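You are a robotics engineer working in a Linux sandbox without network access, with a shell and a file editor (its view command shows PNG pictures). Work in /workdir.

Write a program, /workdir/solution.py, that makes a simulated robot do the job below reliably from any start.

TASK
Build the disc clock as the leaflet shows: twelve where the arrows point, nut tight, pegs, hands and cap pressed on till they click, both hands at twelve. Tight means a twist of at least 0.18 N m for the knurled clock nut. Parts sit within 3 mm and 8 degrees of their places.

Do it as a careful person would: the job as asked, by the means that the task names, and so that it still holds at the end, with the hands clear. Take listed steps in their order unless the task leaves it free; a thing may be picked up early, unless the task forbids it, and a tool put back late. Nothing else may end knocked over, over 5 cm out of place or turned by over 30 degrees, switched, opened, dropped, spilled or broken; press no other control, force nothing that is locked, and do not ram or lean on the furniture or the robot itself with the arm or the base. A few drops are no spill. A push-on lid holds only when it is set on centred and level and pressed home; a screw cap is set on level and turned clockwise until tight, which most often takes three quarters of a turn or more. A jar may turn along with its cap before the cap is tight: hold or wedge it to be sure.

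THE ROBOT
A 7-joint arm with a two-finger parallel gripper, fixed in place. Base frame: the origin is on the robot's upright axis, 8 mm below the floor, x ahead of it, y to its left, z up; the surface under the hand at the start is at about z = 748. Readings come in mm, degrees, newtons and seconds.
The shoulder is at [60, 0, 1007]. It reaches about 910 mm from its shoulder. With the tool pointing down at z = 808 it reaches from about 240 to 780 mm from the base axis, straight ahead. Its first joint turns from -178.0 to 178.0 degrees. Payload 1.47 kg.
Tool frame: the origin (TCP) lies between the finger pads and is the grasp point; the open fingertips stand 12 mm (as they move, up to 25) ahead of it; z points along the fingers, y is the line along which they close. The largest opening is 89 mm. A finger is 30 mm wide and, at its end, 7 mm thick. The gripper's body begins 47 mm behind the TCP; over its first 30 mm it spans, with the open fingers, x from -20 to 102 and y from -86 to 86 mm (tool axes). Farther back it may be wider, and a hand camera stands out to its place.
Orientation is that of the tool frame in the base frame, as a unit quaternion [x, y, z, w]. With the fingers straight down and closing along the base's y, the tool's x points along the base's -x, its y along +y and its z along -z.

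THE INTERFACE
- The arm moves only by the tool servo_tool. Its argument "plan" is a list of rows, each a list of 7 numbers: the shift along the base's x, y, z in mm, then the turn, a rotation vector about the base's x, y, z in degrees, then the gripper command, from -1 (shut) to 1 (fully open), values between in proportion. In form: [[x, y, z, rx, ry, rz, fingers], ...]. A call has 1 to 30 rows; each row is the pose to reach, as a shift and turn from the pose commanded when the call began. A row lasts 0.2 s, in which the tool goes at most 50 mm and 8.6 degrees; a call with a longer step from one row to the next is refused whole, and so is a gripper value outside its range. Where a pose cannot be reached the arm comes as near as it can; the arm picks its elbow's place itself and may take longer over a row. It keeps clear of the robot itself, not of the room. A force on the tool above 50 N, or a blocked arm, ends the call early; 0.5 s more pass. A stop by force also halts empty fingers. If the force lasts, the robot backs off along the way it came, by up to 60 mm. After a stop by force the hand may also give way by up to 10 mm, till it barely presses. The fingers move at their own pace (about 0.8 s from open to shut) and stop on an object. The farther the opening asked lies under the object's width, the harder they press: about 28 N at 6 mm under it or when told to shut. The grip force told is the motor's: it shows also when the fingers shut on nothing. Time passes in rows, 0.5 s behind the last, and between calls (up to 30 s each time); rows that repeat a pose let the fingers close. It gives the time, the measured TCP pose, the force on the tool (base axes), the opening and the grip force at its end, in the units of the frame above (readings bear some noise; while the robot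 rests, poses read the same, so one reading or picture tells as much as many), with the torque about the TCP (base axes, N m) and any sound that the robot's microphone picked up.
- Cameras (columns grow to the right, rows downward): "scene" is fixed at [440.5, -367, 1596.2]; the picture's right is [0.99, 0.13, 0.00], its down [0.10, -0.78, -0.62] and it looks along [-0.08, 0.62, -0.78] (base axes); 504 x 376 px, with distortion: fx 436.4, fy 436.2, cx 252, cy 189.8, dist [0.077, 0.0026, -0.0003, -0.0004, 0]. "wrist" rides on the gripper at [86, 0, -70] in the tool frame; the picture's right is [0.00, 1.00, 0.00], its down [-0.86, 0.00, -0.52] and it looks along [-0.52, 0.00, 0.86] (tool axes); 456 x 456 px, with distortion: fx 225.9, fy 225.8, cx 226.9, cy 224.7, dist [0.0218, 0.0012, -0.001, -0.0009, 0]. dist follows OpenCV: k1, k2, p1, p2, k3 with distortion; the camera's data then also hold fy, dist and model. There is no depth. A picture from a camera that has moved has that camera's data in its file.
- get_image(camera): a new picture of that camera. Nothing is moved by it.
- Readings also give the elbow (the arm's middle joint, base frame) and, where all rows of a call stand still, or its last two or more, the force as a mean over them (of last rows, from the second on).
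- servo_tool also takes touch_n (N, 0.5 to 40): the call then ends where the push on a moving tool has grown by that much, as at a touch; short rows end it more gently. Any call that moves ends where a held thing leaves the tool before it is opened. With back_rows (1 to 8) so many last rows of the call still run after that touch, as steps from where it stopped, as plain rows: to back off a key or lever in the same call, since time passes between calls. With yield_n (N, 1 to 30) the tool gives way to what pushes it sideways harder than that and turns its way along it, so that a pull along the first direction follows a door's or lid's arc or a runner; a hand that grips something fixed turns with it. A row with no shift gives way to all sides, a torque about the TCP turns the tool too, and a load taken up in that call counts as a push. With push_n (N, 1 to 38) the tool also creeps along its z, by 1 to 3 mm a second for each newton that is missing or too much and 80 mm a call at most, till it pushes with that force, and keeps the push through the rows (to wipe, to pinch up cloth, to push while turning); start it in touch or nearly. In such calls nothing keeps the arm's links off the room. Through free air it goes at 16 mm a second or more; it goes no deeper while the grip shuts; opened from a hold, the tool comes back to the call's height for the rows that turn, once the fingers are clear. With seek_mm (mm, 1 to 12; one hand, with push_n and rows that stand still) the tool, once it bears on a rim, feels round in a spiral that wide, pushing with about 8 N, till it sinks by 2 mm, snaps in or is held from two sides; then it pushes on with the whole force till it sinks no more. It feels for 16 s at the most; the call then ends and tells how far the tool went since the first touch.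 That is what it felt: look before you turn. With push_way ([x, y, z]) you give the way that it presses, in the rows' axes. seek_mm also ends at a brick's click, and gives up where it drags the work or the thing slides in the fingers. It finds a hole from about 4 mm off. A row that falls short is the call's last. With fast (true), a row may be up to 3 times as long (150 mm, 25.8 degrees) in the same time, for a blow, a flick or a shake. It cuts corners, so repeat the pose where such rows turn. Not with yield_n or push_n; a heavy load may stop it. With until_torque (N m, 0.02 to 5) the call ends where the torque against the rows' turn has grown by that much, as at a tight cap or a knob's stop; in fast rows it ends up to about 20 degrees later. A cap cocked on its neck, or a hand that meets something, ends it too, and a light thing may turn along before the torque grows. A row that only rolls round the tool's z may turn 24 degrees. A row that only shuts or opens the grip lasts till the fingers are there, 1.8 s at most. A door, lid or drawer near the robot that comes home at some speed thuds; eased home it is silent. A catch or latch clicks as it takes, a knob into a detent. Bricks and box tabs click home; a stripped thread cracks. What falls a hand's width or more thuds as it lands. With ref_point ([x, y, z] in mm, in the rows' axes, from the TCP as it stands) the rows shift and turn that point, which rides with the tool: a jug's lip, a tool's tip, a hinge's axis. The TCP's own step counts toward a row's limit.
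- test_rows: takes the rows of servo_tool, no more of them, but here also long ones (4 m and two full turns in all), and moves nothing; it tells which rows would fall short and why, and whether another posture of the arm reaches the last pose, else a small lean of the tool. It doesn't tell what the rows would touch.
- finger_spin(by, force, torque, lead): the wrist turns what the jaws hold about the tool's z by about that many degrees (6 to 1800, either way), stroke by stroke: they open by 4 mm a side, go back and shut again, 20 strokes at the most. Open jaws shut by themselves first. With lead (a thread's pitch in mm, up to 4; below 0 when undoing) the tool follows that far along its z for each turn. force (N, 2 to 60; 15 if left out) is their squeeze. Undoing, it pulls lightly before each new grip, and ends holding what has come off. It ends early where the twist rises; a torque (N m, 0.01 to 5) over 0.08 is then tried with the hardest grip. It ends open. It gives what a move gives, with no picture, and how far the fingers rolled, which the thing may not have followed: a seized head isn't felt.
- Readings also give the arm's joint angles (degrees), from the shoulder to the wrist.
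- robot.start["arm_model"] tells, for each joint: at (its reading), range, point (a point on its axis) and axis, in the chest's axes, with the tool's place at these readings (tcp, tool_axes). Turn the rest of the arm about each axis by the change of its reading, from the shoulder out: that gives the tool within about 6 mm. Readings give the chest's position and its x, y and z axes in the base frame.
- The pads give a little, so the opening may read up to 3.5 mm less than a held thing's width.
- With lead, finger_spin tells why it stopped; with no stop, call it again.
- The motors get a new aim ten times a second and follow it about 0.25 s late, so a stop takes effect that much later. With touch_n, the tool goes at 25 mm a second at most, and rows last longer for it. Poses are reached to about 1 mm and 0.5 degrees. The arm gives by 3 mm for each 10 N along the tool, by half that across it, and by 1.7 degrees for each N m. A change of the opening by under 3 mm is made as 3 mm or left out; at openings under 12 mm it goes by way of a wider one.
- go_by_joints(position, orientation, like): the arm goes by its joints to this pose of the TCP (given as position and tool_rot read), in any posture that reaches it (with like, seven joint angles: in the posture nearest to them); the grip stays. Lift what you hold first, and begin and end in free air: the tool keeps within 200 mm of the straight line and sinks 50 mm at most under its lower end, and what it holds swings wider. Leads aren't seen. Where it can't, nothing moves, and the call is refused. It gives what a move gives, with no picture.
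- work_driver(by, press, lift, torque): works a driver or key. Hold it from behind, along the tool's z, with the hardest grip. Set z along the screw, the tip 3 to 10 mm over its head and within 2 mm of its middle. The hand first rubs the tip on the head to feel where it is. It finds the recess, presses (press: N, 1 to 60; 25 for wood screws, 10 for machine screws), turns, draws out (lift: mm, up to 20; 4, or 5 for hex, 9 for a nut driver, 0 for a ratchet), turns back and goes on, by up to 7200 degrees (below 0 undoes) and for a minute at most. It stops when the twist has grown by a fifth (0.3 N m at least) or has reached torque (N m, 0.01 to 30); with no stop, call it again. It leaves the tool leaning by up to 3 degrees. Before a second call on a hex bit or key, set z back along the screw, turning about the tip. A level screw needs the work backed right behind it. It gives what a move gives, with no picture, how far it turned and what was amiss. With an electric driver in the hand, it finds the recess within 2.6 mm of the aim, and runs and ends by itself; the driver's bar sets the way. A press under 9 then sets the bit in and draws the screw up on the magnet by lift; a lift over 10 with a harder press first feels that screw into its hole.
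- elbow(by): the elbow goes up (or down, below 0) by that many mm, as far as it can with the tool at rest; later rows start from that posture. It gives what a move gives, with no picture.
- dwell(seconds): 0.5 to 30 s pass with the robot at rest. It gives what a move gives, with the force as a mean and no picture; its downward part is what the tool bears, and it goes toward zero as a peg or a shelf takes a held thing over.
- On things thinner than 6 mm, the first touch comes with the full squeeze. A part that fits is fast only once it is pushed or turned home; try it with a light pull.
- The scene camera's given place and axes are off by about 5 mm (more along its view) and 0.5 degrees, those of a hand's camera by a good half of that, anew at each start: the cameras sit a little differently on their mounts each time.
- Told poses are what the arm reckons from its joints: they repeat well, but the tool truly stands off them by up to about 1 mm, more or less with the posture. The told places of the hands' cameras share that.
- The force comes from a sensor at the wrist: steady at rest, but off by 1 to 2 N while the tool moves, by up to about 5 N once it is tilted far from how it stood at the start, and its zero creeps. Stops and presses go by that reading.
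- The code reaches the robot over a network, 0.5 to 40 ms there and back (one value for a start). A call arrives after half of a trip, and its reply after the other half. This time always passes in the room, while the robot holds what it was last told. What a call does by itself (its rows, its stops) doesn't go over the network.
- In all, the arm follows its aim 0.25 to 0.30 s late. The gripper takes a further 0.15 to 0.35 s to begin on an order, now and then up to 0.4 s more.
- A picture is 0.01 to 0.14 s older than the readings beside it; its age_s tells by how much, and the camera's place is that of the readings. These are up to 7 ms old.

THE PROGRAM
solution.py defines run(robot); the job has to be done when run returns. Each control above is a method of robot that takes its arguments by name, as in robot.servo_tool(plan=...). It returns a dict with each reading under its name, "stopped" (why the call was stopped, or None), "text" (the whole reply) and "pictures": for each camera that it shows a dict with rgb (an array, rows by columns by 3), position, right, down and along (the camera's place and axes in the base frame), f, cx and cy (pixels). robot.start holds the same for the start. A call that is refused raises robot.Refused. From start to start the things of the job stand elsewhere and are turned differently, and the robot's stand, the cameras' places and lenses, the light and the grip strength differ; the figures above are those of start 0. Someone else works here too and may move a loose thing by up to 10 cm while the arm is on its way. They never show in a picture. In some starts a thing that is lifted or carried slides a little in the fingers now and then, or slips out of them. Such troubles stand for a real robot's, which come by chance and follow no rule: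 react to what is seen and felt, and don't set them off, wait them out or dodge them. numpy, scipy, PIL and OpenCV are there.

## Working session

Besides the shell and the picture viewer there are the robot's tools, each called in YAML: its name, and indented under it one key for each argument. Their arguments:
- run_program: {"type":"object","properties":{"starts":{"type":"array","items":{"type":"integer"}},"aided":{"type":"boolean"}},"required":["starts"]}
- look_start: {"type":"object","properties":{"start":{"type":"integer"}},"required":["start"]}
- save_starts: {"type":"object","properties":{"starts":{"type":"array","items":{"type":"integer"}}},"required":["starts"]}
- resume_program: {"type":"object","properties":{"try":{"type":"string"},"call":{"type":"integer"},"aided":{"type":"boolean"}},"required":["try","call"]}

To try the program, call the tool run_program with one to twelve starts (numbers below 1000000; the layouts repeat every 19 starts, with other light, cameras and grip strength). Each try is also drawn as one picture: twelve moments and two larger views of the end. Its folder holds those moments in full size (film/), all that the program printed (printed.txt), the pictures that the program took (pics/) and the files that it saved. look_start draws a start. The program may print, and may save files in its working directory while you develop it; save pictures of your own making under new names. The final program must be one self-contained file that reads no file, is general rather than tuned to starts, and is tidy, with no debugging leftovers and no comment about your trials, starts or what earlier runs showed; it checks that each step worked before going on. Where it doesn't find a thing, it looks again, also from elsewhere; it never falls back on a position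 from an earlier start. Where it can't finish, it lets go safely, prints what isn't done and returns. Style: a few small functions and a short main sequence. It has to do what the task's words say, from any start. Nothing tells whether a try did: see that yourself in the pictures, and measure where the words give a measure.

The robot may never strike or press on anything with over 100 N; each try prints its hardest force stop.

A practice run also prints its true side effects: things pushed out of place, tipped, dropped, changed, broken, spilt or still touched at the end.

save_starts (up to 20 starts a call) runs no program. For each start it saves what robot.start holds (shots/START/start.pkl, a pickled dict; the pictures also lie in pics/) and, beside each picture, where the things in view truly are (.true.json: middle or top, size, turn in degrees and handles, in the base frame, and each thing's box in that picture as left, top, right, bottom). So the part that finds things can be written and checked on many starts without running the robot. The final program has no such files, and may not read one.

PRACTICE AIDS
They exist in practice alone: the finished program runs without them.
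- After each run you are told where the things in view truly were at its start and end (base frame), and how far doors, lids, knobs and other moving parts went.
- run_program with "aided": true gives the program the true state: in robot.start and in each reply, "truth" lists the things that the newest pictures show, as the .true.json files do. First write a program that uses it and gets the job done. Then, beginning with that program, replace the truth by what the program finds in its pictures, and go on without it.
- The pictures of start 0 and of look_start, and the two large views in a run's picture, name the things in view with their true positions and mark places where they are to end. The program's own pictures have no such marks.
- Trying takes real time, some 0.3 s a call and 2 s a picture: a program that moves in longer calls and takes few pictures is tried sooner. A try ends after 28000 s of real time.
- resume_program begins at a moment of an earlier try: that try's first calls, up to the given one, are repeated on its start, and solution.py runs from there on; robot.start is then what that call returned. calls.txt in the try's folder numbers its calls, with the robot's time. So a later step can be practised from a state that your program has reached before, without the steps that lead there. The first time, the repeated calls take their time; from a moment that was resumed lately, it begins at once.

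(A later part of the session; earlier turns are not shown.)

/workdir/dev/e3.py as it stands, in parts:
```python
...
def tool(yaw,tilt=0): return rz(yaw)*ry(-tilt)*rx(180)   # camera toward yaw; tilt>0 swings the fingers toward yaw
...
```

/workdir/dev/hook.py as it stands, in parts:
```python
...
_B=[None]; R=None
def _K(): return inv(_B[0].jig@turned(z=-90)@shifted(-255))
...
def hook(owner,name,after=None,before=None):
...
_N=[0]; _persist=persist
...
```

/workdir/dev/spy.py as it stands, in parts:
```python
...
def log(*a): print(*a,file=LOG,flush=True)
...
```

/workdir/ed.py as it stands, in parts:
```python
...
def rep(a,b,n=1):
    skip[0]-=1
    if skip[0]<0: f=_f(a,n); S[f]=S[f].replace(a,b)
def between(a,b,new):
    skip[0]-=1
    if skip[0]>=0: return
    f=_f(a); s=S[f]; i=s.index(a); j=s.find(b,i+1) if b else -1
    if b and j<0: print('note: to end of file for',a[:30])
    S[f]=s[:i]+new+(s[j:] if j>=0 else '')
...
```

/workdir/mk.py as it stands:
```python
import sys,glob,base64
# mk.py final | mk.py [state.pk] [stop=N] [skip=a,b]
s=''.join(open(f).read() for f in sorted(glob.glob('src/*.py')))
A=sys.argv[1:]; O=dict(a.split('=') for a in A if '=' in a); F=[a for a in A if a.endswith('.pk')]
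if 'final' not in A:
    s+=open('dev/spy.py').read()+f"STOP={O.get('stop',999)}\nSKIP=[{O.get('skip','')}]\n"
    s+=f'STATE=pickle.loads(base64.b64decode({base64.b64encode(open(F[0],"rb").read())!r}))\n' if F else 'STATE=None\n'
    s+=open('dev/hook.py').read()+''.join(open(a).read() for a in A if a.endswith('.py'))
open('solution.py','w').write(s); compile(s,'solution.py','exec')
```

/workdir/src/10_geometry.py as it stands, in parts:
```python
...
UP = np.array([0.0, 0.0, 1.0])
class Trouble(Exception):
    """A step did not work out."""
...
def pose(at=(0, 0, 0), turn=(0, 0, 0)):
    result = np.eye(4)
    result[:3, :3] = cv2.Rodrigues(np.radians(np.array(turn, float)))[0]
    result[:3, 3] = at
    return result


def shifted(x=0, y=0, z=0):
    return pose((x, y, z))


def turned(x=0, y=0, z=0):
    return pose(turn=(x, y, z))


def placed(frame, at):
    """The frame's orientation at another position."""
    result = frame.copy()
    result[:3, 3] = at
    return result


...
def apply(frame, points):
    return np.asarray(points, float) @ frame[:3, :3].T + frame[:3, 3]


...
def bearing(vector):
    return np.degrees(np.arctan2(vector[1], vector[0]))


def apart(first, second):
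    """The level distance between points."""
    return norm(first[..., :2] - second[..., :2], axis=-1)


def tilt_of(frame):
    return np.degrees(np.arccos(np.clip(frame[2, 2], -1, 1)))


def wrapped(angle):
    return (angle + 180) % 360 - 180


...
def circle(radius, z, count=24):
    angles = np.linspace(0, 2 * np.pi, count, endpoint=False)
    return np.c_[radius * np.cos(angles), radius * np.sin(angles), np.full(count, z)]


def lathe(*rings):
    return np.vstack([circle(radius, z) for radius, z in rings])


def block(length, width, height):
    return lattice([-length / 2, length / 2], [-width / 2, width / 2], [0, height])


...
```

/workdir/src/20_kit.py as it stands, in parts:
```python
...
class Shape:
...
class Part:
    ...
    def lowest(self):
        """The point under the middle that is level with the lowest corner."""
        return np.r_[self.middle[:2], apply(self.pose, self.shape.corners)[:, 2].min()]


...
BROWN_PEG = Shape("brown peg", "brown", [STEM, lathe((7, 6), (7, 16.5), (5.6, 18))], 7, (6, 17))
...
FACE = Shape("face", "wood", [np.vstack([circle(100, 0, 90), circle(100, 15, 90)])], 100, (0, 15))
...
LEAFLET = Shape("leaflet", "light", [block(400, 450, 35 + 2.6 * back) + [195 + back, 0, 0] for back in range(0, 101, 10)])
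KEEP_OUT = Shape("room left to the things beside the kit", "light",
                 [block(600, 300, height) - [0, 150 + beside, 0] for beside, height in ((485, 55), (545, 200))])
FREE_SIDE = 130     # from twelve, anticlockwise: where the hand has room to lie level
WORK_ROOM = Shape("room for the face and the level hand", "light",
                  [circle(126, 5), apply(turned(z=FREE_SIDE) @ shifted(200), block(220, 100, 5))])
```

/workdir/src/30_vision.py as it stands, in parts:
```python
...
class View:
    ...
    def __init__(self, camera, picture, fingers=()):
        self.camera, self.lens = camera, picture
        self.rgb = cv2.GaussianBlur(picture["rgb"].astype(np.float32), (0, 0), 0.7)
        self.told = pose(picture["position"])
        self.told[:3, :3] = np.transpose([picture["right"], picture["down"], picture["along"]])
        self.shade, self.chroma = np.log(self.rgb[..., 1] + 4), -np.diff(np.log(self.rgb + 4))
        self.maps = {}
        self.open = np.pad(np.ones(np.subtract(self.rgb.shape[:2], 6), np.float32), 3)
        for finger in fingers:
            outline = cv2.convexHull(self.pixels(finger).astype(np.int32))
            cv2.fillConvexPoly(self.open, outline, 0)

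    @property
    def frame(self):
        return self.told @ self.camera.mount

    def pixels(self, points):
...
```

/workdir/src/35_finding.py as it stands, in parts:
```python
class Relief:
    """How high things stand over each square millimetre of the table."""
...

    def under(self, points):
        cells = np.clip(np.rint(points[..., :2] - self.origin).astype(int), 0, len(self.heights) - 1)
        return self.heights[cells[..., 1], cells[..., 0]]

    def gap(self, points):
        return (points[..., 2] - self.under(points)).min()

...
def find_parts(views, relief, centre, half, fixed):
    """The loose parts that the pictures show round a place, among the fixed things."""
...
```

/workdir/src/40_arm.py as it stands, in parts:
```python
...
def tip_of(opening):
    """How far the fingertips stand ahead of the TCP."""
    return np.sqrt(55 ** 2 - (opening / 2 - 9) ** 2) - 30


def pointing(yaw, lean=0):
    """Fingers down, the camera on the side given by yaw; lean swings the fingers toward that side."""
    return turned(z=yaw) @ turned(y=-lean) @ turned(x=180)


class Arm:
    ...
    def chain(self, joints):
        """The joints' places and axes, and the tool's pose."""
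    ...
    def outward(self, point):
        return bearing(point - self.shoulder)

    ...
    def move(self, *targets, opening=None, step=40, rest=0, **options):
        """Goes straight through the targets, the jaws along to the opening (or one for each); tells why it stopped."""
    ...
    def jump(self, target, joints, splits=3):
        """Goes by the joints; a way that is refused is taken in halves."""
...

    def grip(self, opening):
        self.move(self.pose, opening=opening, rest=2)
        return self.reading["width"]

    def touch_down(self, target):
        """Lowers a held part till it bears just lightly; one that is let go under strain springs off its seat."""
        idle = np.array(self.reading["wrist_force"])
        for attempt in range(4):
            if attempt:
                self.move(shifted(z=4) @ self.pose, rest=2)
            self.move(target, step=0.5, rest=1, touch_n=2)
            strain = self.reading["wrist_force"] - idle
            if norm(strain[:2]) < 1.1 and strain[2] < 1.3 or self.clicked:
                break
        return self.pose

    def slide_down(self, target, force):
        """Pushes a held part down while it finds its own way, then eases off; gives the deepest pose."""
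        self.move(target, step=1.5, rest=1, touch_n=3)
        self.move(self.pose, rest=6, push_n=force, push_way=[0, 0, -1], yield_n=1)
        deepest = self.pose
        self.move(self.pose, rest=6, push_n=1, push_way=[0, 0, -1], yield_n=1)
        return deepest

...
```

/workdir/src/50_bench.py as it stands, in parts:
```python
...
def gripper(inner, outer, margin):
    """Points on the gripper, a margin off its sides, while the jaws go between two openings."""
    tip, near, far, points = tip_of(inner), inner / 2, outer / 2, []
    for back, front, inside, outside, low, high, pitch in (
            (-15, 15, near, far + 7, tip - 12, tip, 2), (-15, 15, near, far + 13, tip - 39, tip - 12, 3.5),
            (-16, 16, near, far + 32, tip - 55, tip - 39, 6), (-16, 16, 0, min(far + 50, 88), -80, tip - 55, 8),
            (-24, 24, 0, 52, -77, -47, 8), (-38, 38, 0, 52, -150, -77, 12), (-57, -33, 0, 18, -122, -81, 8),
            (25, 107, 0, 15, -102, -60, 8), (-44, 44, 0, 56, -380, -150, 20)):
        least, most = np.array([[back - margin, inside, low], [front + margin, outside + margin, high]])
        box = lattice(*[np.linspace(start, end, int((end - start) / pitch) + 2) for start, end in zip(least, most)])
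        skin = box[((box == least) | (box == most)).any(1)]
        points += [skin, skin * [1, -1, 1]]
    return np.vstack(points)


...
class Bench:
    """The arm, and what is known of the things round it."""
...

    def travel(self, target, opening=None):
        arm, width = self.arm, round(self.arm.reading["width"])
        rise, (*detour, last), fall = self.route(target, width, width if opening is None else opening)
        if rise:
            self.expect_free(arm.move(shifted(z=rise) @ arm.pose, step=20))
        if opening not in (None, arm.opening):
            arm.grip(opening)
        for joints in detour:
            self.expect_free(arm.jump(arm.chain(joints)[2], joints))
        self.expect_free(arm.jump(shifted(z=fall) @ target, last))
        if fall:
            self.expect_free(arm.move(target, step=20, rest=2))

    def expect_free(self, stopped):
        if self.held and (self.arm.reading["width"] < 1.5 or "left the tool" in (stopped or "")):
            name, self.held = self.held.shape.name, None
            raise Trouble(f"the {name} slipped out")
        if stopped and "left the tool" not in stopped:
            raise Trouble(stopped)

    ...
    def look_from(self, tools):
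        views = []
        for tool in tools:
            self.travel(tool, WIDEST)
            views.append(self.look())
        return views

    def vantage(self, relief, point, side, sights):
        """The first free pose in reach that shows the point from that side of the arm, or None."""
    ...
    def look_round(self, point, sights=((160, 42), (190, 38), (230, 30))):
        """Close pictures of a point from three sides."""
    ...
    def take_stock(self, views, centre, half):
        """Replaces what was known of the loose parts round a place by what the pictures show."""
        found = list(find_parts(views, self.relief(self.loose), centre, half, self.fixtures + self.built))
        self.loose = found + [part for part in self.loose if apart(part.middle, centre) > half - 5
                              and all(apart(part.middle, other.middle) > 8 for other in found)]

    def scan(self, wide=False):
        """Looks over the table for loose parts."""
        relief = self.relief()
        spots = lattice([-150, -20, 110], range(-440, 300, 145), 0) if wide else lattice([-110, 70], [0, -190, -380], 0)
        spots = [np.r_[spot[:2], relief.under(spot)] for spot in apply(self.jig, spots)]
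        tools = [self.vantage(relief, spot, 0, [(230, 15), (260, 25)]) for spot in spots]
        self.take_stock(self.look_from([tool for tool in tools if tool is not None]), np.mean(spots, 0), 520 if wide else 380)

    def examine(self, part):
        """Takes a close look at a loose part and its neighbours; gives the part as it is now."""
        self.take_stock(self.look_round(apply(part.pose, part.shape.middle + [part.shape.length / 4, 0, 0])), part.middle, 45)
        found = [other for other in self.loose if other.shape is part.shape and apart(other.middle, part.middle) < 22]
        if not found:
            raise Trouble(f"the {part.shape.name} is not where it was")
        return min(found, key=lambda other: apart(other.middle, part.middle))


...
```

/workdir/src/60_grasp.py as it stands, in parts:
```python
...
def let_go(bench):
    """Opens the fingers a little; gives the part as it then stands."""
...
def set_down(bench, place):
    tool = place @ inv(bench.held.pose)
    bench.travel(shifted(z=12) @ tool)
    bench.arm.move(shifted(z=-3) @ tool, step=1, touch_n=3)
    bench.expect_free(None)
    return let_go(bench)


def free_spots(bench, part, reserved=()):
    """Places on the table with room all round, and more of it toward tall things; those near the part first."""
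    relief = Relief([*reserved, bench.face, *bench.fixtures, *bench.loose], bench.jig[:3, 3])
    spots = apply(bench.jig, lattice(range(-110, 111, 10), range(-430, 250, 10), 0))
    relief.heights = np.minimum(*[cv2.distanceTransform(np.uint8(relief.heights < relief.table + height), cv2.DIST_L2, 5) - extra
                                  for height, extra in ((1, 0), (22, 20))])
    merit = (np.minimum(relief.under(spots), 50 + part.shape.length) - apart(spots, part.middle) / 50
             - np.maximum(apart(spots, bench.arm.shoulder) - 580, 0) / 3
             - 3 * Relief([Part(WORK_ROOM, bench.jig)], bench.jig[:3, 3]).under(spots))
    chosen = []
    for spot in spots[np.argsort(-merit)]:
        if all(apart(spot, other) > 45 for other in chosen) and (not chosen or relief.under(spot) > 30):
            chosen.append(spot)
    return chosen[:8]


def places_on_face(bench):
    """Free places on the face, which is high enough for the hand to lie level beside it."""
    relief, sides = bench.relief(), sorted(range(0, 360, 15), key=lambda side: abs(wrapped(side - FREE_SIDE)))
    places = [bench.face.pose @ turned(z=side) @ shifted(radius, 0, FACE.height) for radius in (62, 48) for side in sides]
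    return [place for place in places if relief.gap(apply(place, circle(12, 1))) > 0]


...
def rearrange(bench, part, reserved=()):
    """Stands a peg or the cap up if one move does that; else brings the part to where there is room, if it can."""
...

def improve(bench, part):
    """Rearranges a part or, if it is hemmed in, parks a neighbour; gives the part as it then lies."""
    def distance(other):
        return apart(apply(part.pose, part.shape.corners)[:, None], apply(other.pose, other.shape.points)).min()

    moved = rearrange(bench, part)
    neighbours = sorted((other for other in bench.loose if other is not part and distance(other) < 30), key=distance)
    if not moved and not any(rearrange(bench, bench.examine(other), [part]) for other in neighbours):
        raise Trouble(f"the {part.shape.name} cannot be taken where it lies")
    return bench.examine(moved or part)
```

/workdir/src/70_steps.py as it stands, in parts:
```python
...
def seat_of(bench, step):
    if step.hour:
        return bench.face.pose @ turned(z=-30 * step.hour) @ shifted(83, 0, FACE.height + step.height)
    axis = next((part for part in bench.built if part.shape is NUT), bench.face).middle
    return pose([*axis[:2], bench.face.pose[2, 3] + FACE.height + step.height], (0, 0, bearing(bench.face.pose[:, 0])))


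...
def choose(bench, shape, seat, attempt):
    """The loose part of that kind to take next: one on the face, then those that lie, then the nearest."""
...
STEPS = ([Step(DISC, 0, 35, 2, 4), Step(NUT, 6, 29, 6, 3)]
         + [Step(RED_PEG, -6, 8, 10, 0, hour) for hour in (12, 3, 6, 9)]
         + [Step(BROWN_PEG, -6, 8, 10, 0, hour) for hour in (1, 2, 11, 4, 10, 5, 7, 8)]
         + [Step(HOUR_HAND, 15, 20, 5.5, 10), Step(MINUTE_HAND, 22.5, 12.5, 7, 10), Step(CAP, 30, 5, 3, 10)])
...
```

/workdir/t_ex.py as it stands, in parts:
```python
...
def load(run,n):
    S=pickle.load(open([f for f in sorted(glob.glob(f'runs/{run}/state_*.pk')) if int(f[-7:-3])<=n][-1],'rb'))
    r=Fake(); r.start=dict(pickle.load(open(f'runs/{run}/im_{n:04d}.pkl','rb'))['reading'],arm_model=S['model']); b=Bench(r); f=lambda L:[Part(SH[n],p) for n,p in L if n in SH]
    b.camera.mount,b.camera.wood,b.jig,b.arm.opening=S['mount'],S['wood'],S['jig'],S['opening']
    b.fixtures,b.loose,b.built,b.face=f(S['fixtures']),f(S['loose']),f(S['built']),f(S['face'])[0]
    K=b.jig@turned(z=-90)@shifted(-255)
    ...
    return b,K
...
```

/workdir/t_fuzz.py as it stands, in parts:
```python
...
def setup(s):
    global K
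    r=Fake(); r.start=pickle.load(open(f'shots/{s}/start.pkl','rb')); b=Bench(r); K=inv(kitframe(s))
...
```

```bash
cd /workdir && cat t_common.py; cat t_ex.py; cat > /tmp/a.py <<'E'
exec(open('t_common.py').read())
class Fake: pass
S=pickle.load(open('runs/039_start74/state_0686.pk','rb'))
r=Fake(); r.start=dict(pickle.load(open('runs/039_start74/im_1110.pkl','rb'))['reading'],arm_model=S['model'])
a=Arm(r); K=inv(S['jig']@turned(z=-90)@shifted(-255))
print(a.joints, apply(K,a.shoulder))
for q in np.linspace(a.joints,[-88.6, 13.8, -21.4, 132.9, 8.8, 34.6, 90.9],11):
    T=a.chain(q)[2]; print(q.round(),apply(K,T[:3,3]),180-tilt_of(T))
E
python /tmp/a.py; grep -E '^#1111' runs/039_start74/log.txt
```

```text
import os; os.environ["OMP_NUM_THREADS"]=os.environ["OPENBLAS_NUM_THREADS"]="1"
import glob,pickle,time,sys
for f in sorted(glob.glob('src/*.py')): exec(compile(open(f).read(),f,'exec'))
np.set_printoptions(suppress=True,linewidth=200,precision=2)
CAL=pickle.load(open('cal0.pkl','rb'))
def replies(s,pat=''): return [pickle.load(open(f,'rb')) for f in sorted(glob.glob(f'data/{s}/*{pat}.pkl'))]
TC=np.eye(4); TC[:3,:3]=np.array([[0,1,0],[-.8559,0,-.5171],[-.5171,0,.8559]]).T; TC[:3,3]=[86,-.6,-70.1]
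def mkview(cam,p,w=89):
    v=View(cam,p); T=v.told@inv(TC); tip=np.sqrt(55**2-(w/2-9)**2)-30
    return View(cam,p,[apply(T,np.vstack([lattice([-16,16],[s*w/2,s*(w/2+7)],tip),lattice([-16,16],[s*w/2,s*(w/2+45)],-45)])) for s in (-1,1)]+[apply(T,lattice([-20,24],[-60,60],[-47,-70]))])
def views(cam,s,pat=''): return [mkview(cam,r['pictures']['wrist']) for r in replies(s,pat)]
def kitframe(s): x=CAL[s]; return pose(x[:3]-[0,0,40],(0,0,x[3]))
def truth(s):
    T={}
    for r in replies(s):
        for t in r['truth']: T[(t['name'],tuple(t['centre']))]=t
    return list(T.values())
def draw(view,items,centre=None,half=40,sc=3,colour=None):
    im=view.lens['rgb'][:,:,::-1] if colour is None else np.dstack([(view.likeness(colour)*127+128).astype('u1')]*3)
    im=cv2.resize(im,None,fx=sc,fy=sc,interpolation=cv2.INTER_CUBIC)
    for sh,T in items:
        for u in view.pixels(outline(sh,T,view)[0]): cv2.circle(im,tuple(int(round(a)) for a in (u+.5)*sc-.5),0 if sc<3 else 1,(255,255,0),-1)
    if centre is None: return im
    u=np.clip(view.pixels(centre),0,455)*sc; return cv2.getRectSubPix(im,(int(2*half*sc),)*2,(int(u[0]),int(u[1])))
def sheet(ims,cols,f='v/a.png'):
    ims=ims+[0*ims[0]]*(-len(ims)%cols); cv2.imwrite(f,np.vstack([np.hstack(ims[i:i+cols]) for i in range(0,len(ims),cols)]))
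def rview(cam,run,n):
    r=pickle.load(open(glob.glob(f'runs/{run:03d}*/im_{n:04d}.pkl')[0] if isinstance(run,int) else f'runs/{run}/im_{n:04d}.pkl','rb')); v=mkview(cam,r['pictures']['wrist'],r['reading']['width']); v.r=r; return v
NM={'small brown peg':BROWN_PEG,'large red peg':RED_PEG}
def shape_of(t): return NM.get(t['name']) or [s for s in [*SMALL_PARTS,FACE] if s.name in t['name']][0]
def world(s):
    mount,wood,face,res=pickle.load(open(f'data/sv{s}.pk','rb')); cam=Camera(mount,wood)
    if res['tray'][:3,0]@res['jig'][:3,0]<0: res['tray']=res['tray']@turned(z=180)
    fx=[Part(JIG,res['jig']),Part(MOVEMENT,res['jig']),Part(PEG_BOARD,res['peg board']),Part(TRAY,res['tray']),Part(POSTS,res['tray']),Part(KEEP_OUT,res['jig']),Part(LEAFLET,kitframe(s)@pickle.load(open('data/leaflets.pk','rb'))[s%19])]
    return cam,face,fx,Relief(fx,res['jig'][:3,3])
def describe(s,part,m):
    K=inv(kitframe(s)); c=apply(part.pose,(part.shape.corners.min(0)+part.shape.corners.max(0))/2)
    T=[t for t in truth(s) if norm(t['centre']-c)<15]
    o=f'{part.shape.name} {np.round(apply(K,c)).astype(int)} t{tilt_of(part.pose):.0f} m{m:.2f}'
    return o,(T[0] if T else None),c
# t_ex.py run x,y n n n : re-run take_stock on run pictures
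exec(open('t_common.py').read())
class Fake: pass
SH={s.name:s for s in list(globals().values()) if isinstance(s,Shape)}
def load(run,n):
    S=pickle.load(open([f for f in sorted(glob.glob(f'runs/{run}/state_*.pk')) if int(f[-7:-3])<=n][-1],'rb'))
    r=Fake(); r.start=dict(pickle.load(open(f'runs/{run}/im_{n:04d}.pkl','rb'))['reading'],arm_model=S['model']); b=Bench(r); f=lambda L:[Part(SH[n],p) for n,p in L if n in SH]
    b.camera.mount,b.camera.wood,b.jig,b.arm.opening=S['mount'],S['wood'],S['jig'],S['opening']
    b.fixtures,b.loose,b.built,b.face=f(S['fixtures']),f(S['loose']),f(S['built']),f(S['face'])[0]
    K=b.jig@turned(z=-90)@shifted(-255)
    if not any(p.shape is LEAFLET for p in b.fixtures): b.fixtures+=[Part(LEAFLET,K@pickle.load(open('data/leaflets.pk','rb'))[int(run.split('start')[1])%19]),Part(KEEP_OUT,b.jig)]
    return b,K
def pd(p): return f'{p.shape.name} {apply(inv(K),p.middle).round(1)} t{tilt_of(p.pose):.0f} y{bearing((inv(K)@p.pose)[:,0 if tilt_of(p.pose)<5 or p.shape.length else 2]):.0f} m{p.match:.2f}'
if sys.argv[0]=='t_ex.py':
    run=sys.argv[1]; ns=list(map(int,sys.argv[3:])); b,K=load(run,ns[0]); c=apply(K,[*map(float,sys.argv[2].split(',')),8]); c[2]=b.relief(b.loose).under(c)+6
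    vs=[rview(b.camera,run,n) for n in ns]; found=list(find_parts(vs,b.relief(b.loose),c,45,b.fixtures+b.built))
    for p in found: print(pd(p))
    sheet([draw(v,[(p.shape,p.pose) for p in found],c,80,3) for v in vs],3)
[ 21.5  14.7   0.3 112.5  -0.2  52.9   0.2] [ 179.66 -395.45  275.19]
[ 22.  15.   0. 112.  -0.  53.   0.] [-20.66  84.82 153.03] 0.12818619054408487
[ 10.  15.  -2. 115.   1.  51.   9.] [ 93.48 111.59 142.34] 0.2188371336505952
[ -1.  15.  -4. 117.   2.  49.  18.] [209.72 111.63 132.  ] 0.3518820732908239
[-12.  14.  -6. 119.   2.  47.  27.] [321.85  85.32 122.02] 0.45553644291163664
[-23.  14.  -8. 121.   3.  46.  36.] [423.93  34.47 112.41] 0.520881049709601
[-34.  14. -11. 123.   4.  44.  46.] [510.65 -37.76 103.16] 0.545416877748778
[-45.  14. -13. 125.   5.  42.  55.] [ 577.58 -127.08   94.28] 0.5280239906587667
[-56.  14. -15. 127.   6.  40.  64.] [ 621.46 -228.28   85.77] 0.4681469469675221
[-67.  14. -17. 129.   7.  38.  73.] [ 640.34 -335.58   77.64] 0.36571496173246487
[-78.  14. -19. 131.   8.  36.  82.] [ 633.71 -442.92   69.88] 0.22196765875861502
[-89.  14. -21. 133.   9.  35.  91.] [ 602.54 -544.31   62.49] 0.062380499238400944
#1111 go_by {'like': [-88.6, 13.8, -21.4, 132.9, 8.8, 34.6, 90.9]} t1788 [334.6  -7.2  68.5] F [-4.6  1.9  3.5] w 88.9 q [-6  0 39] <red p [338.6  -4.8  48.2] in[ 8.  -3.5 18.9] tilt 1/14> stops so far: 1, the hardest at 67 N | stopped: the force on the tool passed its limit at 67 N (the readings are from after the stop); the commanded pose is now the measured one
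```

```bash
cd /workdir && python - <<'E'
import re,glob,numpy as np
X=[]
for d in sorted(glob.glob('runs/039*')):
    C=[l.split() for l in open(d+'/calls.txt') if l[0].isdigit()]
    L=[l for l in open(d+'/log.txt') if l.startswith('#') and 'REFUSED' not in l]
    q=None
    for i,(c,l) in enumerate(zip(C,L)):
        m=re.match(r"#(\d+) (\w+) +(\{.*?\})? ?t(\d+) \[(.*?)\]",l)
        if not m: continue
        p=np.array(m[5].split(),float)
        if m[2]=='go_by':
            n=np.array(eval(m[3])['like'])
            if q is not None and np.linalg.norm(pp-pq)<2: X.append((abs(n-q).max(),abs(n-q).argmax(),float(c[1])-float(C[i-1][1]),np.linalg.norm(p-pp)))
            q=n;pq=p
        pp=p
X=np.array(X); X=X[np.argsort(X[:,0])]
print(X[:60:4].round(1)); print(X[60::90].round(1))
E
grep -ho 'stopped.*\|f[ae]ll.* short.*' runs/0[2-3]*/log.txt | sed 's/[0-9.]\+/N/g' | cut -c1-170 | sort | uniq -c | sort -rn | head -14
```

```text
[[  0.    0.    2.3   0.2]
 [  4.6   5.    1.7  28.5]
 [  4.8   5.    0.9  29.7]
 [  5.4   5.    1.   48. ]
 [  5.6   5.    1.   47.9]
 [  5.9   5.    1.1  48.2]
 [  6.    5.    0.9  47.5]
 [  7.    5.    1.   53.9]
 [  7.5   5.    1.   53.2]
 [ 10.3   3.    0.9  46.1]
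 [ 10.5   3.    1.   45.6]
 [ 16.1   6.    1.1  13. ]
 [ 18.    6.    1.1  14.2]
 [ 19.2   3.    1.9 124.7]
 [ 19.2   3.    1.9 123.3]]
[[ 19.9   1.    1.2 194.5]
 [ 24.2   1.    2.1 127.9]
 [ 27.6   3.    1.4 130. ]
 [ 29.5   3.    4.5 218.7]
 [ 33.7   0.    2.2 231.3]
 [ 37.8   6.    1.5  27. ]
 [ 44.3   3.    1.7 289.2]
 [ 57.7   3.    1.9 218.3]
 [ 81.6   6.    2.7 255.9]
 [ 96.2   6.    2.7  31.9]
 [ 96.7   6.    2.7  21.4]
 [ 97.    6.    2.7  32.9]
 [ 97.1   6.    2.7  32.6]
 [ 97.3   6.    2.7  32.9]
 [ 97.4   6.    2.7  32.5]
 [ 97.5   6.    2.6  32.3]
 [ 97.6   6.    2.6  31.8]
 [ 97.8   6.    2.7  32.1]
 [ 98.    6.    2.7  31.1]
 [ 98.1   6.    2.7  32.6]
 [100.2   6.    2.8   2.6]
 [121.1   6.    3.3 338.9]
 [185.4   6.    4.4  33.5]]
   1077 stopped in row N: the force on the tool changed by as much as was asked; the commanded pose now lies on the row's line, as far along as the tool got
     29 stopped: the twist at the wrist rose to the torque asked for
     10 stopped: the held thing left the tool; the commanded pose is now the measured one
      5 stopped in row N: the force on the tool passed its limit at N N (the readings are from after the stop); the commanded pose is now the measured one
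      1 stopped: the force on the tool passed its limit at N N (the readings are from after the stop); the commanded pose is now the measured one
      1 stopped in row N: the held thing left the tool; the commanded pose is now the measured one
      1 stopped in row N: the force on the tool passed its limit at N N (the readings are from after the stop); the commanded pose is now the measured one call N
      1 stopped in row N: the arm was blocked; the commanded pose is now the measured one
```

```bash
cd /workdir && cat ed.py && cat > /tmp/e1.py <<'E'
from ed import *
between('    def touch_down(self, target):','    def slide_down(','''    def touch_down(self, target):
        """Lowers a held peg till it bears just lightly: let go in the air or under strain, it springs off its hole."""
        idle = np.array(self.reading["wrist_force"])
        self.move(target, step=0.5, rest=1, touch_n=2)
        for _ in range(8):
            *sideways, load = self.reading["wrist_force"] - idle
            if self.clicked or norm(sideways) < 1.1 and 0.55 < load < 1.35:
                break
            if norm(sideways) < 1.1 and load < 2:
                self.move(shifted(z=np.sign(load - 1)) @ self.pose, rest=2)
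            else:
                self.move(shifted(z=4) @ self.pose, rest=2)
                self.move(target, step=0.5, rest=1, touch_n=2)
        return self.pose

''')
rep('''    def grip(self, opening):''','''    def hop(self, target, joints, stride):
        """Goes by the joints, a stride at a time: over a long way the arm would choose a course of its own."""
        count = int(2 * norm((self.chain((self.joints + joints) / 2)[2] - target)[:3, 3]) / stride) + 1
        for posture in np.linspace(self.joints, joints, count + 1)[1:-1]:
            stopped = self.jump(self.chain(posture)[2], posture)
            if stopped:
                return stopped
        return self.jump(target, joints)

    def grip(self, opening):''')
rep('''    def travel(self, target, opening=None):
        arm, width = self.arm, round(self.arm.reading["width"])
''','''    def travel(self, target, opening=None):
        """Goes to a pose; with a part in the hand, in short hops, so that it is not flung far if it slips out."""
        arm, width, stride = self.arm, round(self.arm.reading["width"]), 55 if self.held else 330
''')
rep('arm.jump(arm.chain(joints)[2], joints))','arm.hop(arm.chain(joints)[2], joints, stride))')
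rep('arm.jump(shifted(z=fall) @ target, last))','arm.hop(shifted(z=fall) @ target, last, stride))')
rep('''    bench.expect_free(None)
    return let_go(bench)
''','''    bench.expect_free(None)
    part = let_go(bench)
    if abs(tool[2, 1]) > 0.3:       # the part leans on the lower finger, which would tip it back if it rose
        bench.arm.move(bench.arm.pose @ shifted(z=-25), step=3)
    return part
''')
rep('''        for finger in fingers:
            outline = cv2.convexHull(self.pixels(finger).astype(np.int32))
            cv2.fillConvexPoly(self.open, outline, 0)
''','''        for finger in fingers:
            self.blank(finger)

    def blank(self, corners):
        """Takes a convex thing, and what it hides, out of the picture."""
        cv2.fillConvexPoly(self.open, cv2.convexHull(self.pixels(corners).astype(np.int32)), 0)
''')
rep('''KEEP_OUT = Shape("room left to the things beside the kit", "light",
                 [block(600, 300, height) - [0, 150 + beside, 0] for beside, height in ((485, 55), (545, 200))])''',
'''KEEP_OUT = Shape("what lies beyond the table's edge and beside the kit", "light", [block(600, 1600, 2) - [530, 0, 0]]
                 + [block(600, 300, height) - [0, 150 + beside, 0] for beside, height in ((485, 55), (545, 200))])''')
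between('    def under(self, points):','    def gap(','''    def cells(self, points):
        cells = np.clip(np.rint(points[..., :2] - self.origin).astype(int), 0, len(self.heights) - 1)
        return cells[..., 1], cells[..., 0]

    def under(self, points):
        return self.heights[self.cells(points)]

    def room(self, points, level):
        """How far it is to the next thing that stands over the level; tall things count as nearer."""
        return np.minimum(*[cv2.distanceTransform(np.uint8(self.heights < level + height), cv2.DIST_L2, 5)[self.cells(points)] - extra
                            for height, extra in ((1, 0), (22, 20))])

''')
between('    relief.heights = np.minimum(*[cv2.dist','def places_on_face(','''    rooms = relief.room(spots, relief.table)
    merit = (np.minimum(rooms, 50 + part.shape.length) - apart(spots, part.middle) / 50
             - np.maximum(apart(spots, bench.arm.shoulder) - 580, 0) / 3
             - 3 * Relief([Part(WORK_ROOM, bench.jig)], bench.jig[:3, 3]).under(spots))
    chosen = []
    for k in np.argsort(-merit):
        if all(apart(spots[k], other) > 45 for other in chosen) and (not chosen or rooms[k] > 30):
            chosen.append(spots[k])
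    return chosen[:8]


''')
between('    def examine(self, part):','        found = [other for other in self.loose if other.shape is part.shape','''    def is_covered(self, part):
        return apart(part.middle, self.face.middle) < FACE.radius + 2 and part.middle[2] < self.face.pose[2, 3]

    def peek(self):
        """Looks under the face's rim, from all round."""
        relief, middle = self.relief(), self.face.middle
        spots = circle(FACE.radius + 4, relief.table + 7, 12) + middle * [1, 1, 0]
        sides = [np.clip(wrapped(bearing(spot - middle) - self.arm.outward(spot)), -150, 150) for spot in spots]
        tools = [self.vantage(relief, spots[k], sides[k], [(170, 50), (200, 46), (230, 44)]) for k in np.argsort(sides)]
        views = self.look_from([tool for tool in tools if tool is not None])
        for view in views:
            view.blank(apply(self.face.pose, lathe((FACE.radius + 1, -1), (FACE.radius + 1, FACE.height))))
        self.loose = [part for part in self.loose if not self.is_covered(part)]
        self.loose += find_parts(views, Relief(self.fixtures, self.jig[:3, 3]), middle, 115, self.fixtures + self.loose)

    def examine(self, part):
        """Takes a close look at a loose part and its neighbours; gives the part as it is now."""
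        if self.is_covered(part):
            self.peek()
        else:
            self.take_stock(self.look_round(apply(part.pose, part.shape.middle + [part.shape.length / 4, 0, 0])), part.middle, 45)
''')
rep('''np.mean(spots, 0), 520 if wide else 380)
''','''np.mean(spots, 0), 520 if wide else 380)
        if wide:
            self.peek()
''')
between('def improve(bench, part):',None,'''def strokes(bench, part, low, full):
    """Straight pushes that give a part more room, the best first: where each begins, with x its way, and how long it is."""
    frames = [placed(bench.jig @ turned(z=heading), part.lowest) for heading in range(0, 360, 15)]
    core = (apply(part.pose, part.shape.points) - part.middle) * [0.7, 0.7, 0.5] + part.middle
    found = [(frame, length) for frame in frames for length in range(20, 150, 10)
             if low.gap(np.linspace(core, core + length * frame[:3, 0], 15)[1:]) > 0]
    ends = [apply(part.pose, part.shape.corners) + length * frame[:3, 0] for frame, length in [(frames[0], 0), *found]]
    before, *after = np.minimum(full.room(np.array(ends), part.lowest[2] + 2).min(1), 12)
    gains = [room - before - length / 30 for room, (_, length) in zip(after, found)]
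    return [found[k] for k in np.argsort(gains)[::-1] if gains[k] > 0]


def nudge(bench, part):
    """Pushes a part aside with the shut fingers or, under the face's rim, with the lower one of the slanted hand."""
    arm, full, low = bench.arm, bench.relief([part]), bench.relief([part, bench.face, *bench.built])
    slants = (40, -40, 45, -45, 50, -50) if bench.is_covered(part) else (0,)
    for (frame, length), slant, yaw in product(strokes(bench, part, low if slants[0] else full, full), slants, (0, 180)):
        opening, behind = 66 * bool(slant), apply(inv(frame) @ part.pose, part.shape.corners)[:, 0].min() - 18
        start = (frame @ shifted(behind, 4 * np.sign(slant), 2 + 7 * abs(np.sin(np.radians(slant)))) @ turned(x=slant)
                 @ shifted(0, np.sign(slant) * opening / 2, tip_of(opening)) @ pointing(yaw))
        end = pose((length + 3) * frame[:3, 0]) @ start
        path = [start @ shifted(z=-70), start, end, end @ shifted(z=-70)]
        body = np.array([apply(tool, gripper(opening, opening, 1)) for tool in path])
        swept = np.linspace(body[:-1], body[1:], 20)
        if low.gap(swept) > 0.5 and full.gap(swept[swept[..., 2] > bench.face.pose[2, 3]]) > 0.5 and all(map(bench.reaches, path)):
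            bench.travel(path[0], opening)
            if not arm.move(start, step=4, touch_n=5):
                arm.move(end, step=4, touch_n=5)
            part.pose = pose((arm.pose - start)[:3, 3] @ frame[:3, 0] * frame[:3, 0]) @ part.pose
            arm.move(arm.pose @ shifted(z=-70), step=8)
            return part
    return None


def improve(bench, part):
    """Rearranges a part or, if it is hemmed in, parks a neighbour or pushes it free; gives the part as it then lies."""
    def distance(other):
        return apart(apply(part.pose, part.shape.corners)[:, None], apply(other.pose, other.shape.points)).min()

    moved = rearrange(bench, part)
    neighbours = sorted((other for other in bench.loose if other is not part and distance(other) < 30), key=distance)
    if not (moved or any(rearrange(bench, bench.examine(other), [part]) for other in neighbours) or nudge(bench, part)):
        raise Trouble(f"the {part.shape.name} cannot be taken where it lies")
    return bench.examine(moved or part)


''')
rep('''(-16, 16, near, far + 32, tip - 55, tip - 39, 6), (-16, 16, 0, min(far + 50, 88), -80, tip - 55, 8),
''','''(-16, 16, near, far + 32, tip - 55, tip - 39, 6), (-16, 16, 0, far + 42, tip - 63, tip - 55, 8),
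            (-16, 16, 0, min(far + 50, 88), -80, tip - 63, 8),
''')
E
PYTHONPATH=. python /tmp/e1.py && cat > t_nudge.py <<'E'
exec(open('t_fuzz.py').read())
CALLS=[]
def _tr(b,t,o=None): CALLS.append(t); b.arm.reading=dict(b.arm.reading,position=t[:3,3],tool_rot=Rotation.from_matrix(t[:3,:3]).as_quat())
Bench.travel=_tr
def _mv(a,t,**k): CALLS.append(t); a.reading=dict(a.reading,position=t[:3,3],tool_rot=Rotation.from_matrix(t[:3,:3]).as_quat())
Arm.move=_mv
for s in map(int,sys.argv[1:]):
    b=setup(s); 
    for step in STEPS[:13]:
        seat=seat_of(b,step); b.loose.remove(choose(b,step.shape,seat,0)); b.built.append(Part(step.shape,seat))
    L=list(b.loose); out=[]
    for x,y in [(82,0),(82,-30),(82,30),(90,-10),(97,0),(-82,0),(-85,-30),(0,-82),(30,-85),(0,83)]:
        p=Part(BROWN_PEG,inv(K)@shifted(255+x,y,7)@turned(x=90)@pose(-BROWN_PEG.middle)); p.pose=pose(b.jig[:3,3]-apply(inv(K),[255,0,0]))@p.pose; b.loose=L+[p]; CALLS.clear(); t0=time.time()
        r=nudge(b,p); out.append(f'{x},{y}:'+(f'{(apply(K,p.middle)[:2]-[255,0]).round().astype(int)}s{180-tilt_of(CALLS[0]):.0f}' if r else 'FAIL')+f' {time.time()-t0:.0f}s')
    print(s,*out,sep=' | ',flush=True)
E
python t_nudge.py 1 3 6 8 10 15
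```

```text
# transactional edits: nothing is written unless the whole script succeeds
import glob,atexit,sys
S={f:open(f).read() for f in sorted(glob.glob('src/*.py'))}; ok=[True]; skip=[int(sys.argv[1]) if len(sys.argv)>1 else 0]
def _h(t,v,tb): ok[0]=False; print('EDIT FAILED line',tb.tb_lineno,t.__name__,str(v)[:200])
sys.excepthook=_h
def _f(a,n=1):
    hits=[f for f in S if a in S[f]]; assert len(hits)==1 and S[hits[0]].count(a)==n,(a,hits); return hits[0]
def rep(a,b,n=1):
    skip[0]-=1
    if skip[0]<0: f=_f(a,n); S[f]=S[f].replace(a,b)
def between(a,b,new):
    skip[0]-=1
    if skip[0]>=0: return
    f=_f(a); s=S[f]; i=s.index(a); j=s.find(b,i+1) if b else -1
    if b and j<0: print('note: to end of file for',a[:30])
    S[f]=s[:i]+new+(s[j:] if j>=0 else '')
@atexit.register
def _w():
    if ok[0]:
        for f in S: open(f,'w').write(S[f])
1 | 82,0:FAIL 5s | 82,-30:FAIL 5s | 82,30:FAIL 5s | 90,-10:[ 90 -72]s40 6s | 97,0:[121  90]s40 0s | -82,0:FAIL 8s | -85,-30:FAIL 8s | 0,-82:FAIL 7s | 30,-85:FAIL 8s | 0,83:FAIL 4s
3 | 82,0:FAIL 5s | 82,-30:FAIL 6s | 82,30:FAIL 6s | 90,-10:[ 90 -71]s40 6s | 97,0:[121  92]s40 0s | -82,0:FAIL 8s | -85,-30:FAIL 9s | 0,-82:FAIL 7s | 30,-85:FAIL 9s | 0,83:FAIL 8s
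6 | 82,0:FAIL 6s | 82,-30:FAIL 6s | 82,30:FAIL 6s | 90,-10:[116  89]s45 0s | 97,0:[118  80]s40 0s | -82,0:FAIL 8s | -85,-30:FAIL 9s | 0,-82:FAIL 7s | 30,-85:FAIL 9s | 0,83:FAIL 8s
8 | 82,0:FAIL 5s | 82,-30:FAIL 6s | 82,30:FAIL 6s | 90,-10:[117  89]s45 0s | 97,0:[119  79]s40 0s | -82,0:FAIL 8s | -85,-30:FAIL 9s | 0,-82:FAIL 7s | 30,-85:FAIL 9s | 0,83:FAIL 9s
10 | 82,0:FAIL 5s | 82,-30:FAIL 5s | 82,30:FAIL 5s | 90,-10:[ 90 -72]s40 5s | 97,0:[121  91]s40 0s | -82,0:FAIL 8s | -85,-30:FAIL 9s | 0,-82:FAIL 6s | 30,-85:FAIL 8s | 0,83:FAIL 7s
15 | 82,0:FAIL 5s | 82,-30:FAIL 5s | 82,30:FAIL 4s | 90,-10:[117  90]s45 0s | 97,0:[121  90]s40 0s | -82,0:FAIL 8s | -85,-30:FAIL 9s | 0,-82:FAIL 7s | 30,-85:FAIL 8s | 0,83:FAIL 6s
```

```bash
cd /workdir && sed -i 's/slants = (40, -40, 45, -45, 50, -50)/slants = (42, -42, 46, -46, 50, -50)/; s/opening, behind = 66 \* bool/opening, behind = 80 * bool/' src/60_grasp.py && python t_nudge.py 1 3 6 10 15
```

```text
1 | 82,0:[  82 -122]s46 1s | 82,-30:[  82 -122]s46 0s | 82,30:[  82 -112]s42 2s | 90,-10:[  90 -122]s42 0s | 97,0:[121  90]s42 0s | -82,0:[-82 124]s46 2s | -85,-30:[ -85 -122]s42 1s | 0,-82:FAIL 6s | 30,-85:FAIL 8s | 0,83:FAIL 4s
3 | 82,0:[  83 -121]s42 1s | 82,-30:[  83 -121]s46 0s | 82,30:[  83 -111]s42 3s | 90,-10:[  91 -121]s42 0s | 97,0:[121  92]s42 0s | -82,0:[-83 125]s46 3s | -85,-30:[ -84 -121]s42 1s | 0,-82:FAIL 6s | 30,-85:FAIL 9s | 0,83:FAIL 8s
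6 | 82,0:[  82 -123]s42 1s | 82,-30:[  82 -123]s46 0s | 82,30:[ 82 123]s46 1s | 90,-10:[116  89]s42 0s | 97,0:[118  80]s42 0s | -82,0:[ -82 -123]s42 3s | -85,-30:[ -85 -123]s42 2s | 0,-82:FAIL 7s | 30,-85:FAIL 9s | 0,83:FAIL 8s
10 | 82,0:[ 82 124]s46 1s | 82,-30:[  82 -122]s46 1s | 82,30:[ 82 124]s46 1s | 90,-10:[  90 -122]s42 0s | 97,0:[121  91]s42 0s | -82,0:[-82 124]s46 3s | -85,-30:[ -85 -122]s42 2s | 0,-82:FAIL 6s | 30,-85:FAIL 9s | 0,83:FAIL 8s
15 | 82,0:[ 82 123]s46 1s | 82,-30:[  82 -123]s46 0s | 82,30:[ 82 123]s46 1s | 90,-10:[117  90]s42 0s | 97,0:[121  90]s42 0s | -82,0:[-82 123]s46 3s | -85,-30:[ -85 -123]s42 2s | 0,-82:FAIL 7s | 30,-85:FAIL 9s | 0,83:FAIL 6s
```

```bash
cd /workdir && cat > dev/drop.py <<'E'
# forced drops in carries, to practise the recovery
RNG=np.random.default_rng(); _hop=Arm.hop; _p2=persist; THROWN=set(); DROPS={}
def hop(arm,target,joints,stride):
    b=_B[0]
    if not b.held: return _hop(arm,target,joints,stride)
    w=arm.reading['width']; here=arm.pose; far=apart(here[:3,3],b.face.middle)
    if _N[0] in (7,10,14) and _N[0] not in THROWN and far>200 and apply(_K(),here[:3,3])[0]>380:
        THROWN.add(_N[0]); d=(b.face.middle-here[:3,3])*[1,1,0]/far
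        arm.move(pose(d*(far-290))@here,step=25,rest=1)
        arm.move(*[pose(d*(far-r))@here for r in (242,194,146)],opening=w+25,step=49); arm.grip(0)
        log('!!! TROUBLE THROW',b.held.shape.name); return 'the held thing left the tool'
    if RNG.random()>(0.3 if _N[0]<17 else 0.6) or DROPS.get(_N[0],0)>0: return _hop(arm,target,joints,stride)
    DROPS[_N[0]]=1; u=RNG.random(); L=norm((target-here)[:3,3])+1; q0=arm.joints
    q1,q2=(q0+(joints-q0)*np.clip(x,0,1) for x in (u-40/L,u+30/L))
    _hop(arm,arm.chain(q1)[2],q1,stride)
    arm.move(arm.pose,arm.chain(q2)[2],opening=min(w+20,89),step=25); arm.grip(0)
    log('!!! TROUBLE DROP',b.held.shape.name,apply(_K(),arm.pose[:3,3]).round()); return 'the held thing left the tool'
Arm.hop=hop
def persist(action,b,*a,**k):
    try: return _p2(action,b,*a,**dict(k,tries=4))
    except Trouble as e:
        log('!!! TROUBLE GIVEN UP',e)
        if action is not mount: raise
        b.loose=[p for p in b.loose if p is not choose.last]; b.built.append(Part(a[0].shape,seat_of(b,a[0])))
choose.last=None
hook(None,'choose',lambda r,*a:setattr(choose,'last',r))
E
python mk.py dev/drop.py && echo ok
```

```text
ok
```

run_program:
  starts: [90,91,82,84]
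  aided: true

```text
start 90: the program ran to its end; ended at 4048 s after 2733 calls; force stops 0; side effects: clock peg7 on the floor; picture: runs/040_start90/film.png
truly, at the start (base frame, mm): clock face middle [244.0, 445.0, 776.0], turned -50.0 degrees; brown centre disc middle [610.0, 187.0, 761.0], turned -44.0 degrees; small brown peg middle [389.0, 114.0, 751.0], turned 120.0 degrees; small brown peg middle [439.0, -47.0, 751.0], turned -175.0 degrees; small brown peg middle [484.0, -38.0, 759.0], turned -50.0 degrees; small brown peg middle [659.0, -115.0, 751.0], turned -114.0 degrees; small brown peg middle [455.0, 110.0, 753.0], turned 63.0 degrees; small brown peg middle [490.0, 32.0, 759.0], turned -50.0 degrees; small brown peg middle [522.0, -6.0, 759.0], turned -50.0 degrees; small brown peg middle [556.0, -90.0, 751.0], turned 102.0 degrees; large red peg middle [551.0, 240.0, 753.0], turned 127.0 degrees; large red peg middle [528.0, 64.0, 759.0], turned -50.0 degrees; large red peg middle [560.0, 26.0, 759.0], turned -50.0 degrees; large red peg middle [660.0, -30.0, 753.0], turned 32.0 degrees; knurled clock nut middle [564.0, 145.0, 762.0], turned -50.0 degrees; short blue hour hand middle [648.0, 82.0, 756.0], turned -56.0 degrees
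truly, at the end (base frame, mm): clock face middle [406.0, 249.0, 782.0], turned -51.0 degrees; brown centre disc middle [406.0, 249.0, 792.0], turned 160.0 degrees; small brown peg middle [488.0, 262.0, 792.0], turned 93.0 degrees; small brown peg middle [484.0, 220.0, 792.0], turned 71.0 degrees; small brown peg middle [324.0, 236.0, 792.0], turned -12.0 degrees; small brown peg middle [419.0, 167.0, 792.0], turned -120.0 degrees; small brown peg middle [393.0, 331.0, 792.0], turned -12.0 degrees; small brown peg middle [376.0, 172.0, 792.0], turned -15.0 degrees; small brown peg middle [436.0, 327.0, 792.0], turned -62.0 degrees; large red peg middle [471.0, 302.0, 792.0], turned 62.0 degrees; large red peg middle [458.0, 185.0, 792.0], turned -39.0 degrees; large red peg middle [342.0, 197.0, 792.0], turned -29.0 degrees; large red peg middle [983.0, -91.0, 754.0], turned -55.0 degrees; knurled clock nut middle [407.0, 249.0, 799.0], turned 18.0 degrees; short blue hour hand middle [423.0, 261.0, 809.0], turned -54.0 degrees; long green minute hand middle [432.0, 267.0, 816.0], turned -56.0 degrees

start 91: the program ran to its end; ended at 3624 s after 2440 calls; force stops 0; side effects: clock peg10 on the floor; picture: runs/040_start91/film.png
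truly, at the start (base frame, mm): clock face middle [456.0, 174.0, 775.0], turned -87.0 degrees; brown centre disc middle [585.0, -259.0, 760.0], turned -90.0 degrees; small brown peg middle [331.0, -226.0, 750.0], turned 91.0 degrees; small brown peg middle [354.0, -306.0, 758.0], turned -87.0 degrees; small brown peg middle [319.0, -388.0, 750.0], turned 132.0 degrees; small brown peg middle [519.0, -460.0, 750.0], turned 27.0 degrees; small brown peg middle [401.0, -254.0, 758.0], turned -87.0 degrees; small brown peg middle [403.0, -304.0, 758.0], turned -87.0 degrees; small brown peg middle [406.0, -354.0, 758.0], turned -87.0 degrees; small brown peg middle [408.0, -404.0, 758.0], turned -87.0 degrees; large red peg middle [451.0, -252.0, 758.0], turned -87.0 degrees; large red peg middle [490.0, -280.0, 752.0], turned 158.0 degrees; large red peg middle [456.0, -352.0, 758.0], turned -87.0 degrees; large red peg middle [343.0, -491.0, 752.0], turned -77.0 degrees; knurled clock nut middle [530.0, -258.0, 761.0], turned -87.0 degrees; short blue hour hand middle [578.0, -356.0, 756.0], turned -96.0 degrees
truly, at the end (base frame, mm): clock face middle [469.0, -81.0, 781.0], turned -88.0 degrees; brown centre disc middle [469.0, -81.0, 791.0], turned -73.0 degrees; small brown peg middle [542.0, -120.0, 791.0], turned -110.0 degrees; small brown peg middle [508.0, -8.0, 791.0], turned -45.0 degrees; small brown peg middle [539.0, -37.0, 791.0], turned -55.0 degrees; small brown peg middle [512.0, -151.0, 791.0], turned -80.0 degrees; small brown peg middle [429.0, -154.0, 791.0], turned -69.0 degrees; small brown peg middle [579.0, 76.0, 10.0], turned 178.0 degrees; small brown peg middle [398.0, -124.0, 791.0], turned -57.0 degrees; large red peg middle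 [552.0, -78.0, 791.0], turned -61.0 degrees; large red peg middle [471.0, -164.0, 791.0], turned 134.0 degrees; large red peg middle [384.0, -95.0, 753.0], turned 48.0 degrees; large red peg middle [466.0, 2.0, 791.0], turned -11.0 degrees; knurled clock nut middle [469.0, -81.0, 798.0], turned -100.0 degrees; short blue hour hand middle [489.0, -80.0, 808.0], turned -87.0 degrees; long green minute hand middle [500.0, -80.0, 815.0], turned -88.0 degrees

start 82: the program ran to its end; ended at 3882 s after 2586 calls; force stops 0; side effects: none; picture: runs/040_start82/film.png
truly, at the start (base frame, mm): clock face middle [121.0, 515.0, 771.0], turned -39.0 degrees; brown centre disc middle [533.0, 334.0, 756.0], turned -39.0 degrees; small brown peg middle [327.0, 183.0, 746.0], turned -85.0 degrees; small brown peg middle [393.0, 88.0, 746.0], turned -94.0 degrees; small brown peg middle [430.0, 56.0, 746.0], turned -159.0 degrees; small brown peg middle [506.0, 26.0, 746.0], turned -42.0 degrees; small brown peg middle [251.0, 232.0, 746.0], turned 101.0 degrees; small brown peg middle [444.0, 159.0, 754.0], turned -39.0 degrees; small brown peg middle [483.0, 128.0, 754.0], turned -39.0 degrees; small brown peg middle [573.0, 96.0, 746.0], turned -173.0 degrees; large red peg middle [422.0, 294.0, 748.0], turned 110.0 degrees; large red peg middle [475.0, 198.0, 754.0], turned -39.0 degrees; large red peg middle [528.0, 209.0, 748.0], turned -32.0 degrees; large red peg middle [633.0, 120.0, 748.0], turned -3.0 degrees; knurled clock nut middle [494.0, 285.0, 757.0], turned -39.0 degrees; short blue hour hand middle [587.0, 238.0, 751.0], turned -42.0 degrees
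truly, at the end (base frame, mm):

start 84: the program ran to its end; ended at 3475 s after 2209 calls; force stops 0; side effects: clock peg4 on the floor; picture: runs/040_start84/film.png
truly, at the start (base frame, mm): clock face middle [202.0, 519.0, 782.0], turned -44.0 degrees; brown centre disc middle [597.0, 303.0, 767.0], turned -44.0 degrees; small brown peg middle [378.0, 155.0, 757.0], turned -110.0 degrees; small brown peg middle [458.0, 101.0, 765.0], turned -44.0 degrees; small brown peg middle [431.0, 41.0, 757.0], turned -145.0 degrees; small brown peg middle [603.0, -14.0, 757.0], turned -66.0 degrees; small brown peg middle [328.0, 190.0, 757.0], turned 137.0 degrees; small brown peg middle [493.0, 137.0, 765.0], turned -44.0 degrees; small brown peg middle [529.0, 102.0, 765.0], turned -44.0 degrees; small brown peg middle [605.0, 56.0, 757.0], turned 93.0 degrees; large red peg middle [426.0, 248.0, 759.0], turned 180.0 degrees; large red peg middle [528.0, 173.0, 765.0], turned -44.0 degrees; large red peg middle [592.0, 160.0, 759.0], turned -16.0 degrees; large red peg middle [672.0, 93.0, 759.0], turned -178.0 degrees; knurled clock nut middle [553.0, 258.0, 768.0], turned -44.0 degrees; short blue hour hand middle [645.0, 207.0, 762.0], turned -46.0 degrees
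truly, at the end (base frame, mm): clock face middle [385.0, 342.0, 788.0], turned -45.0 degrees; brown centre disc middle [386.0, 342.0, 798.0], turned -33.0 degrees; small brown peg middle [466.0, 364.0, 798.0], turned -28.0 degrees; small brown peg middle [305.0, 363.0, 798.0], turned -140.0 degrees; small brown peg middle [406.0, 423.0, 798.0], turned -49.0 degrees; small brown peg middle [466.0, 321.0, 798.0], turned 19.0 degrees; small brown peg middle [363.0, 422.0, 798.0], turned -34.0 degrees; small brown peg middle [364.0, 262.0, 798.0], turned -19.0 degrees; small brown peg middle [334.0, 257.0, 757.0], turned -157.0 degrees; large red peg middle [327.0, 283.0, 798.0], turned -94.0 degrees; large red peg middle [444.0, 401.0, 798.0], turned -8.0 degrees; large red peg middle [445.0, 284.0, 798.0], turned -132.0 degrees; large red peg middle [424.0, 571.0, 759.0], turned -15.0 degrees; knurled clock nut middle [386.0, 342.0, 805.0], turned -45.0 degrees; short blue hour hand middle [400.0, 356.0, 815.0], turned -47.0 degrees; long green minute hand middle [407.0, 365.0, 822.0], turned -44.0 degrees
```

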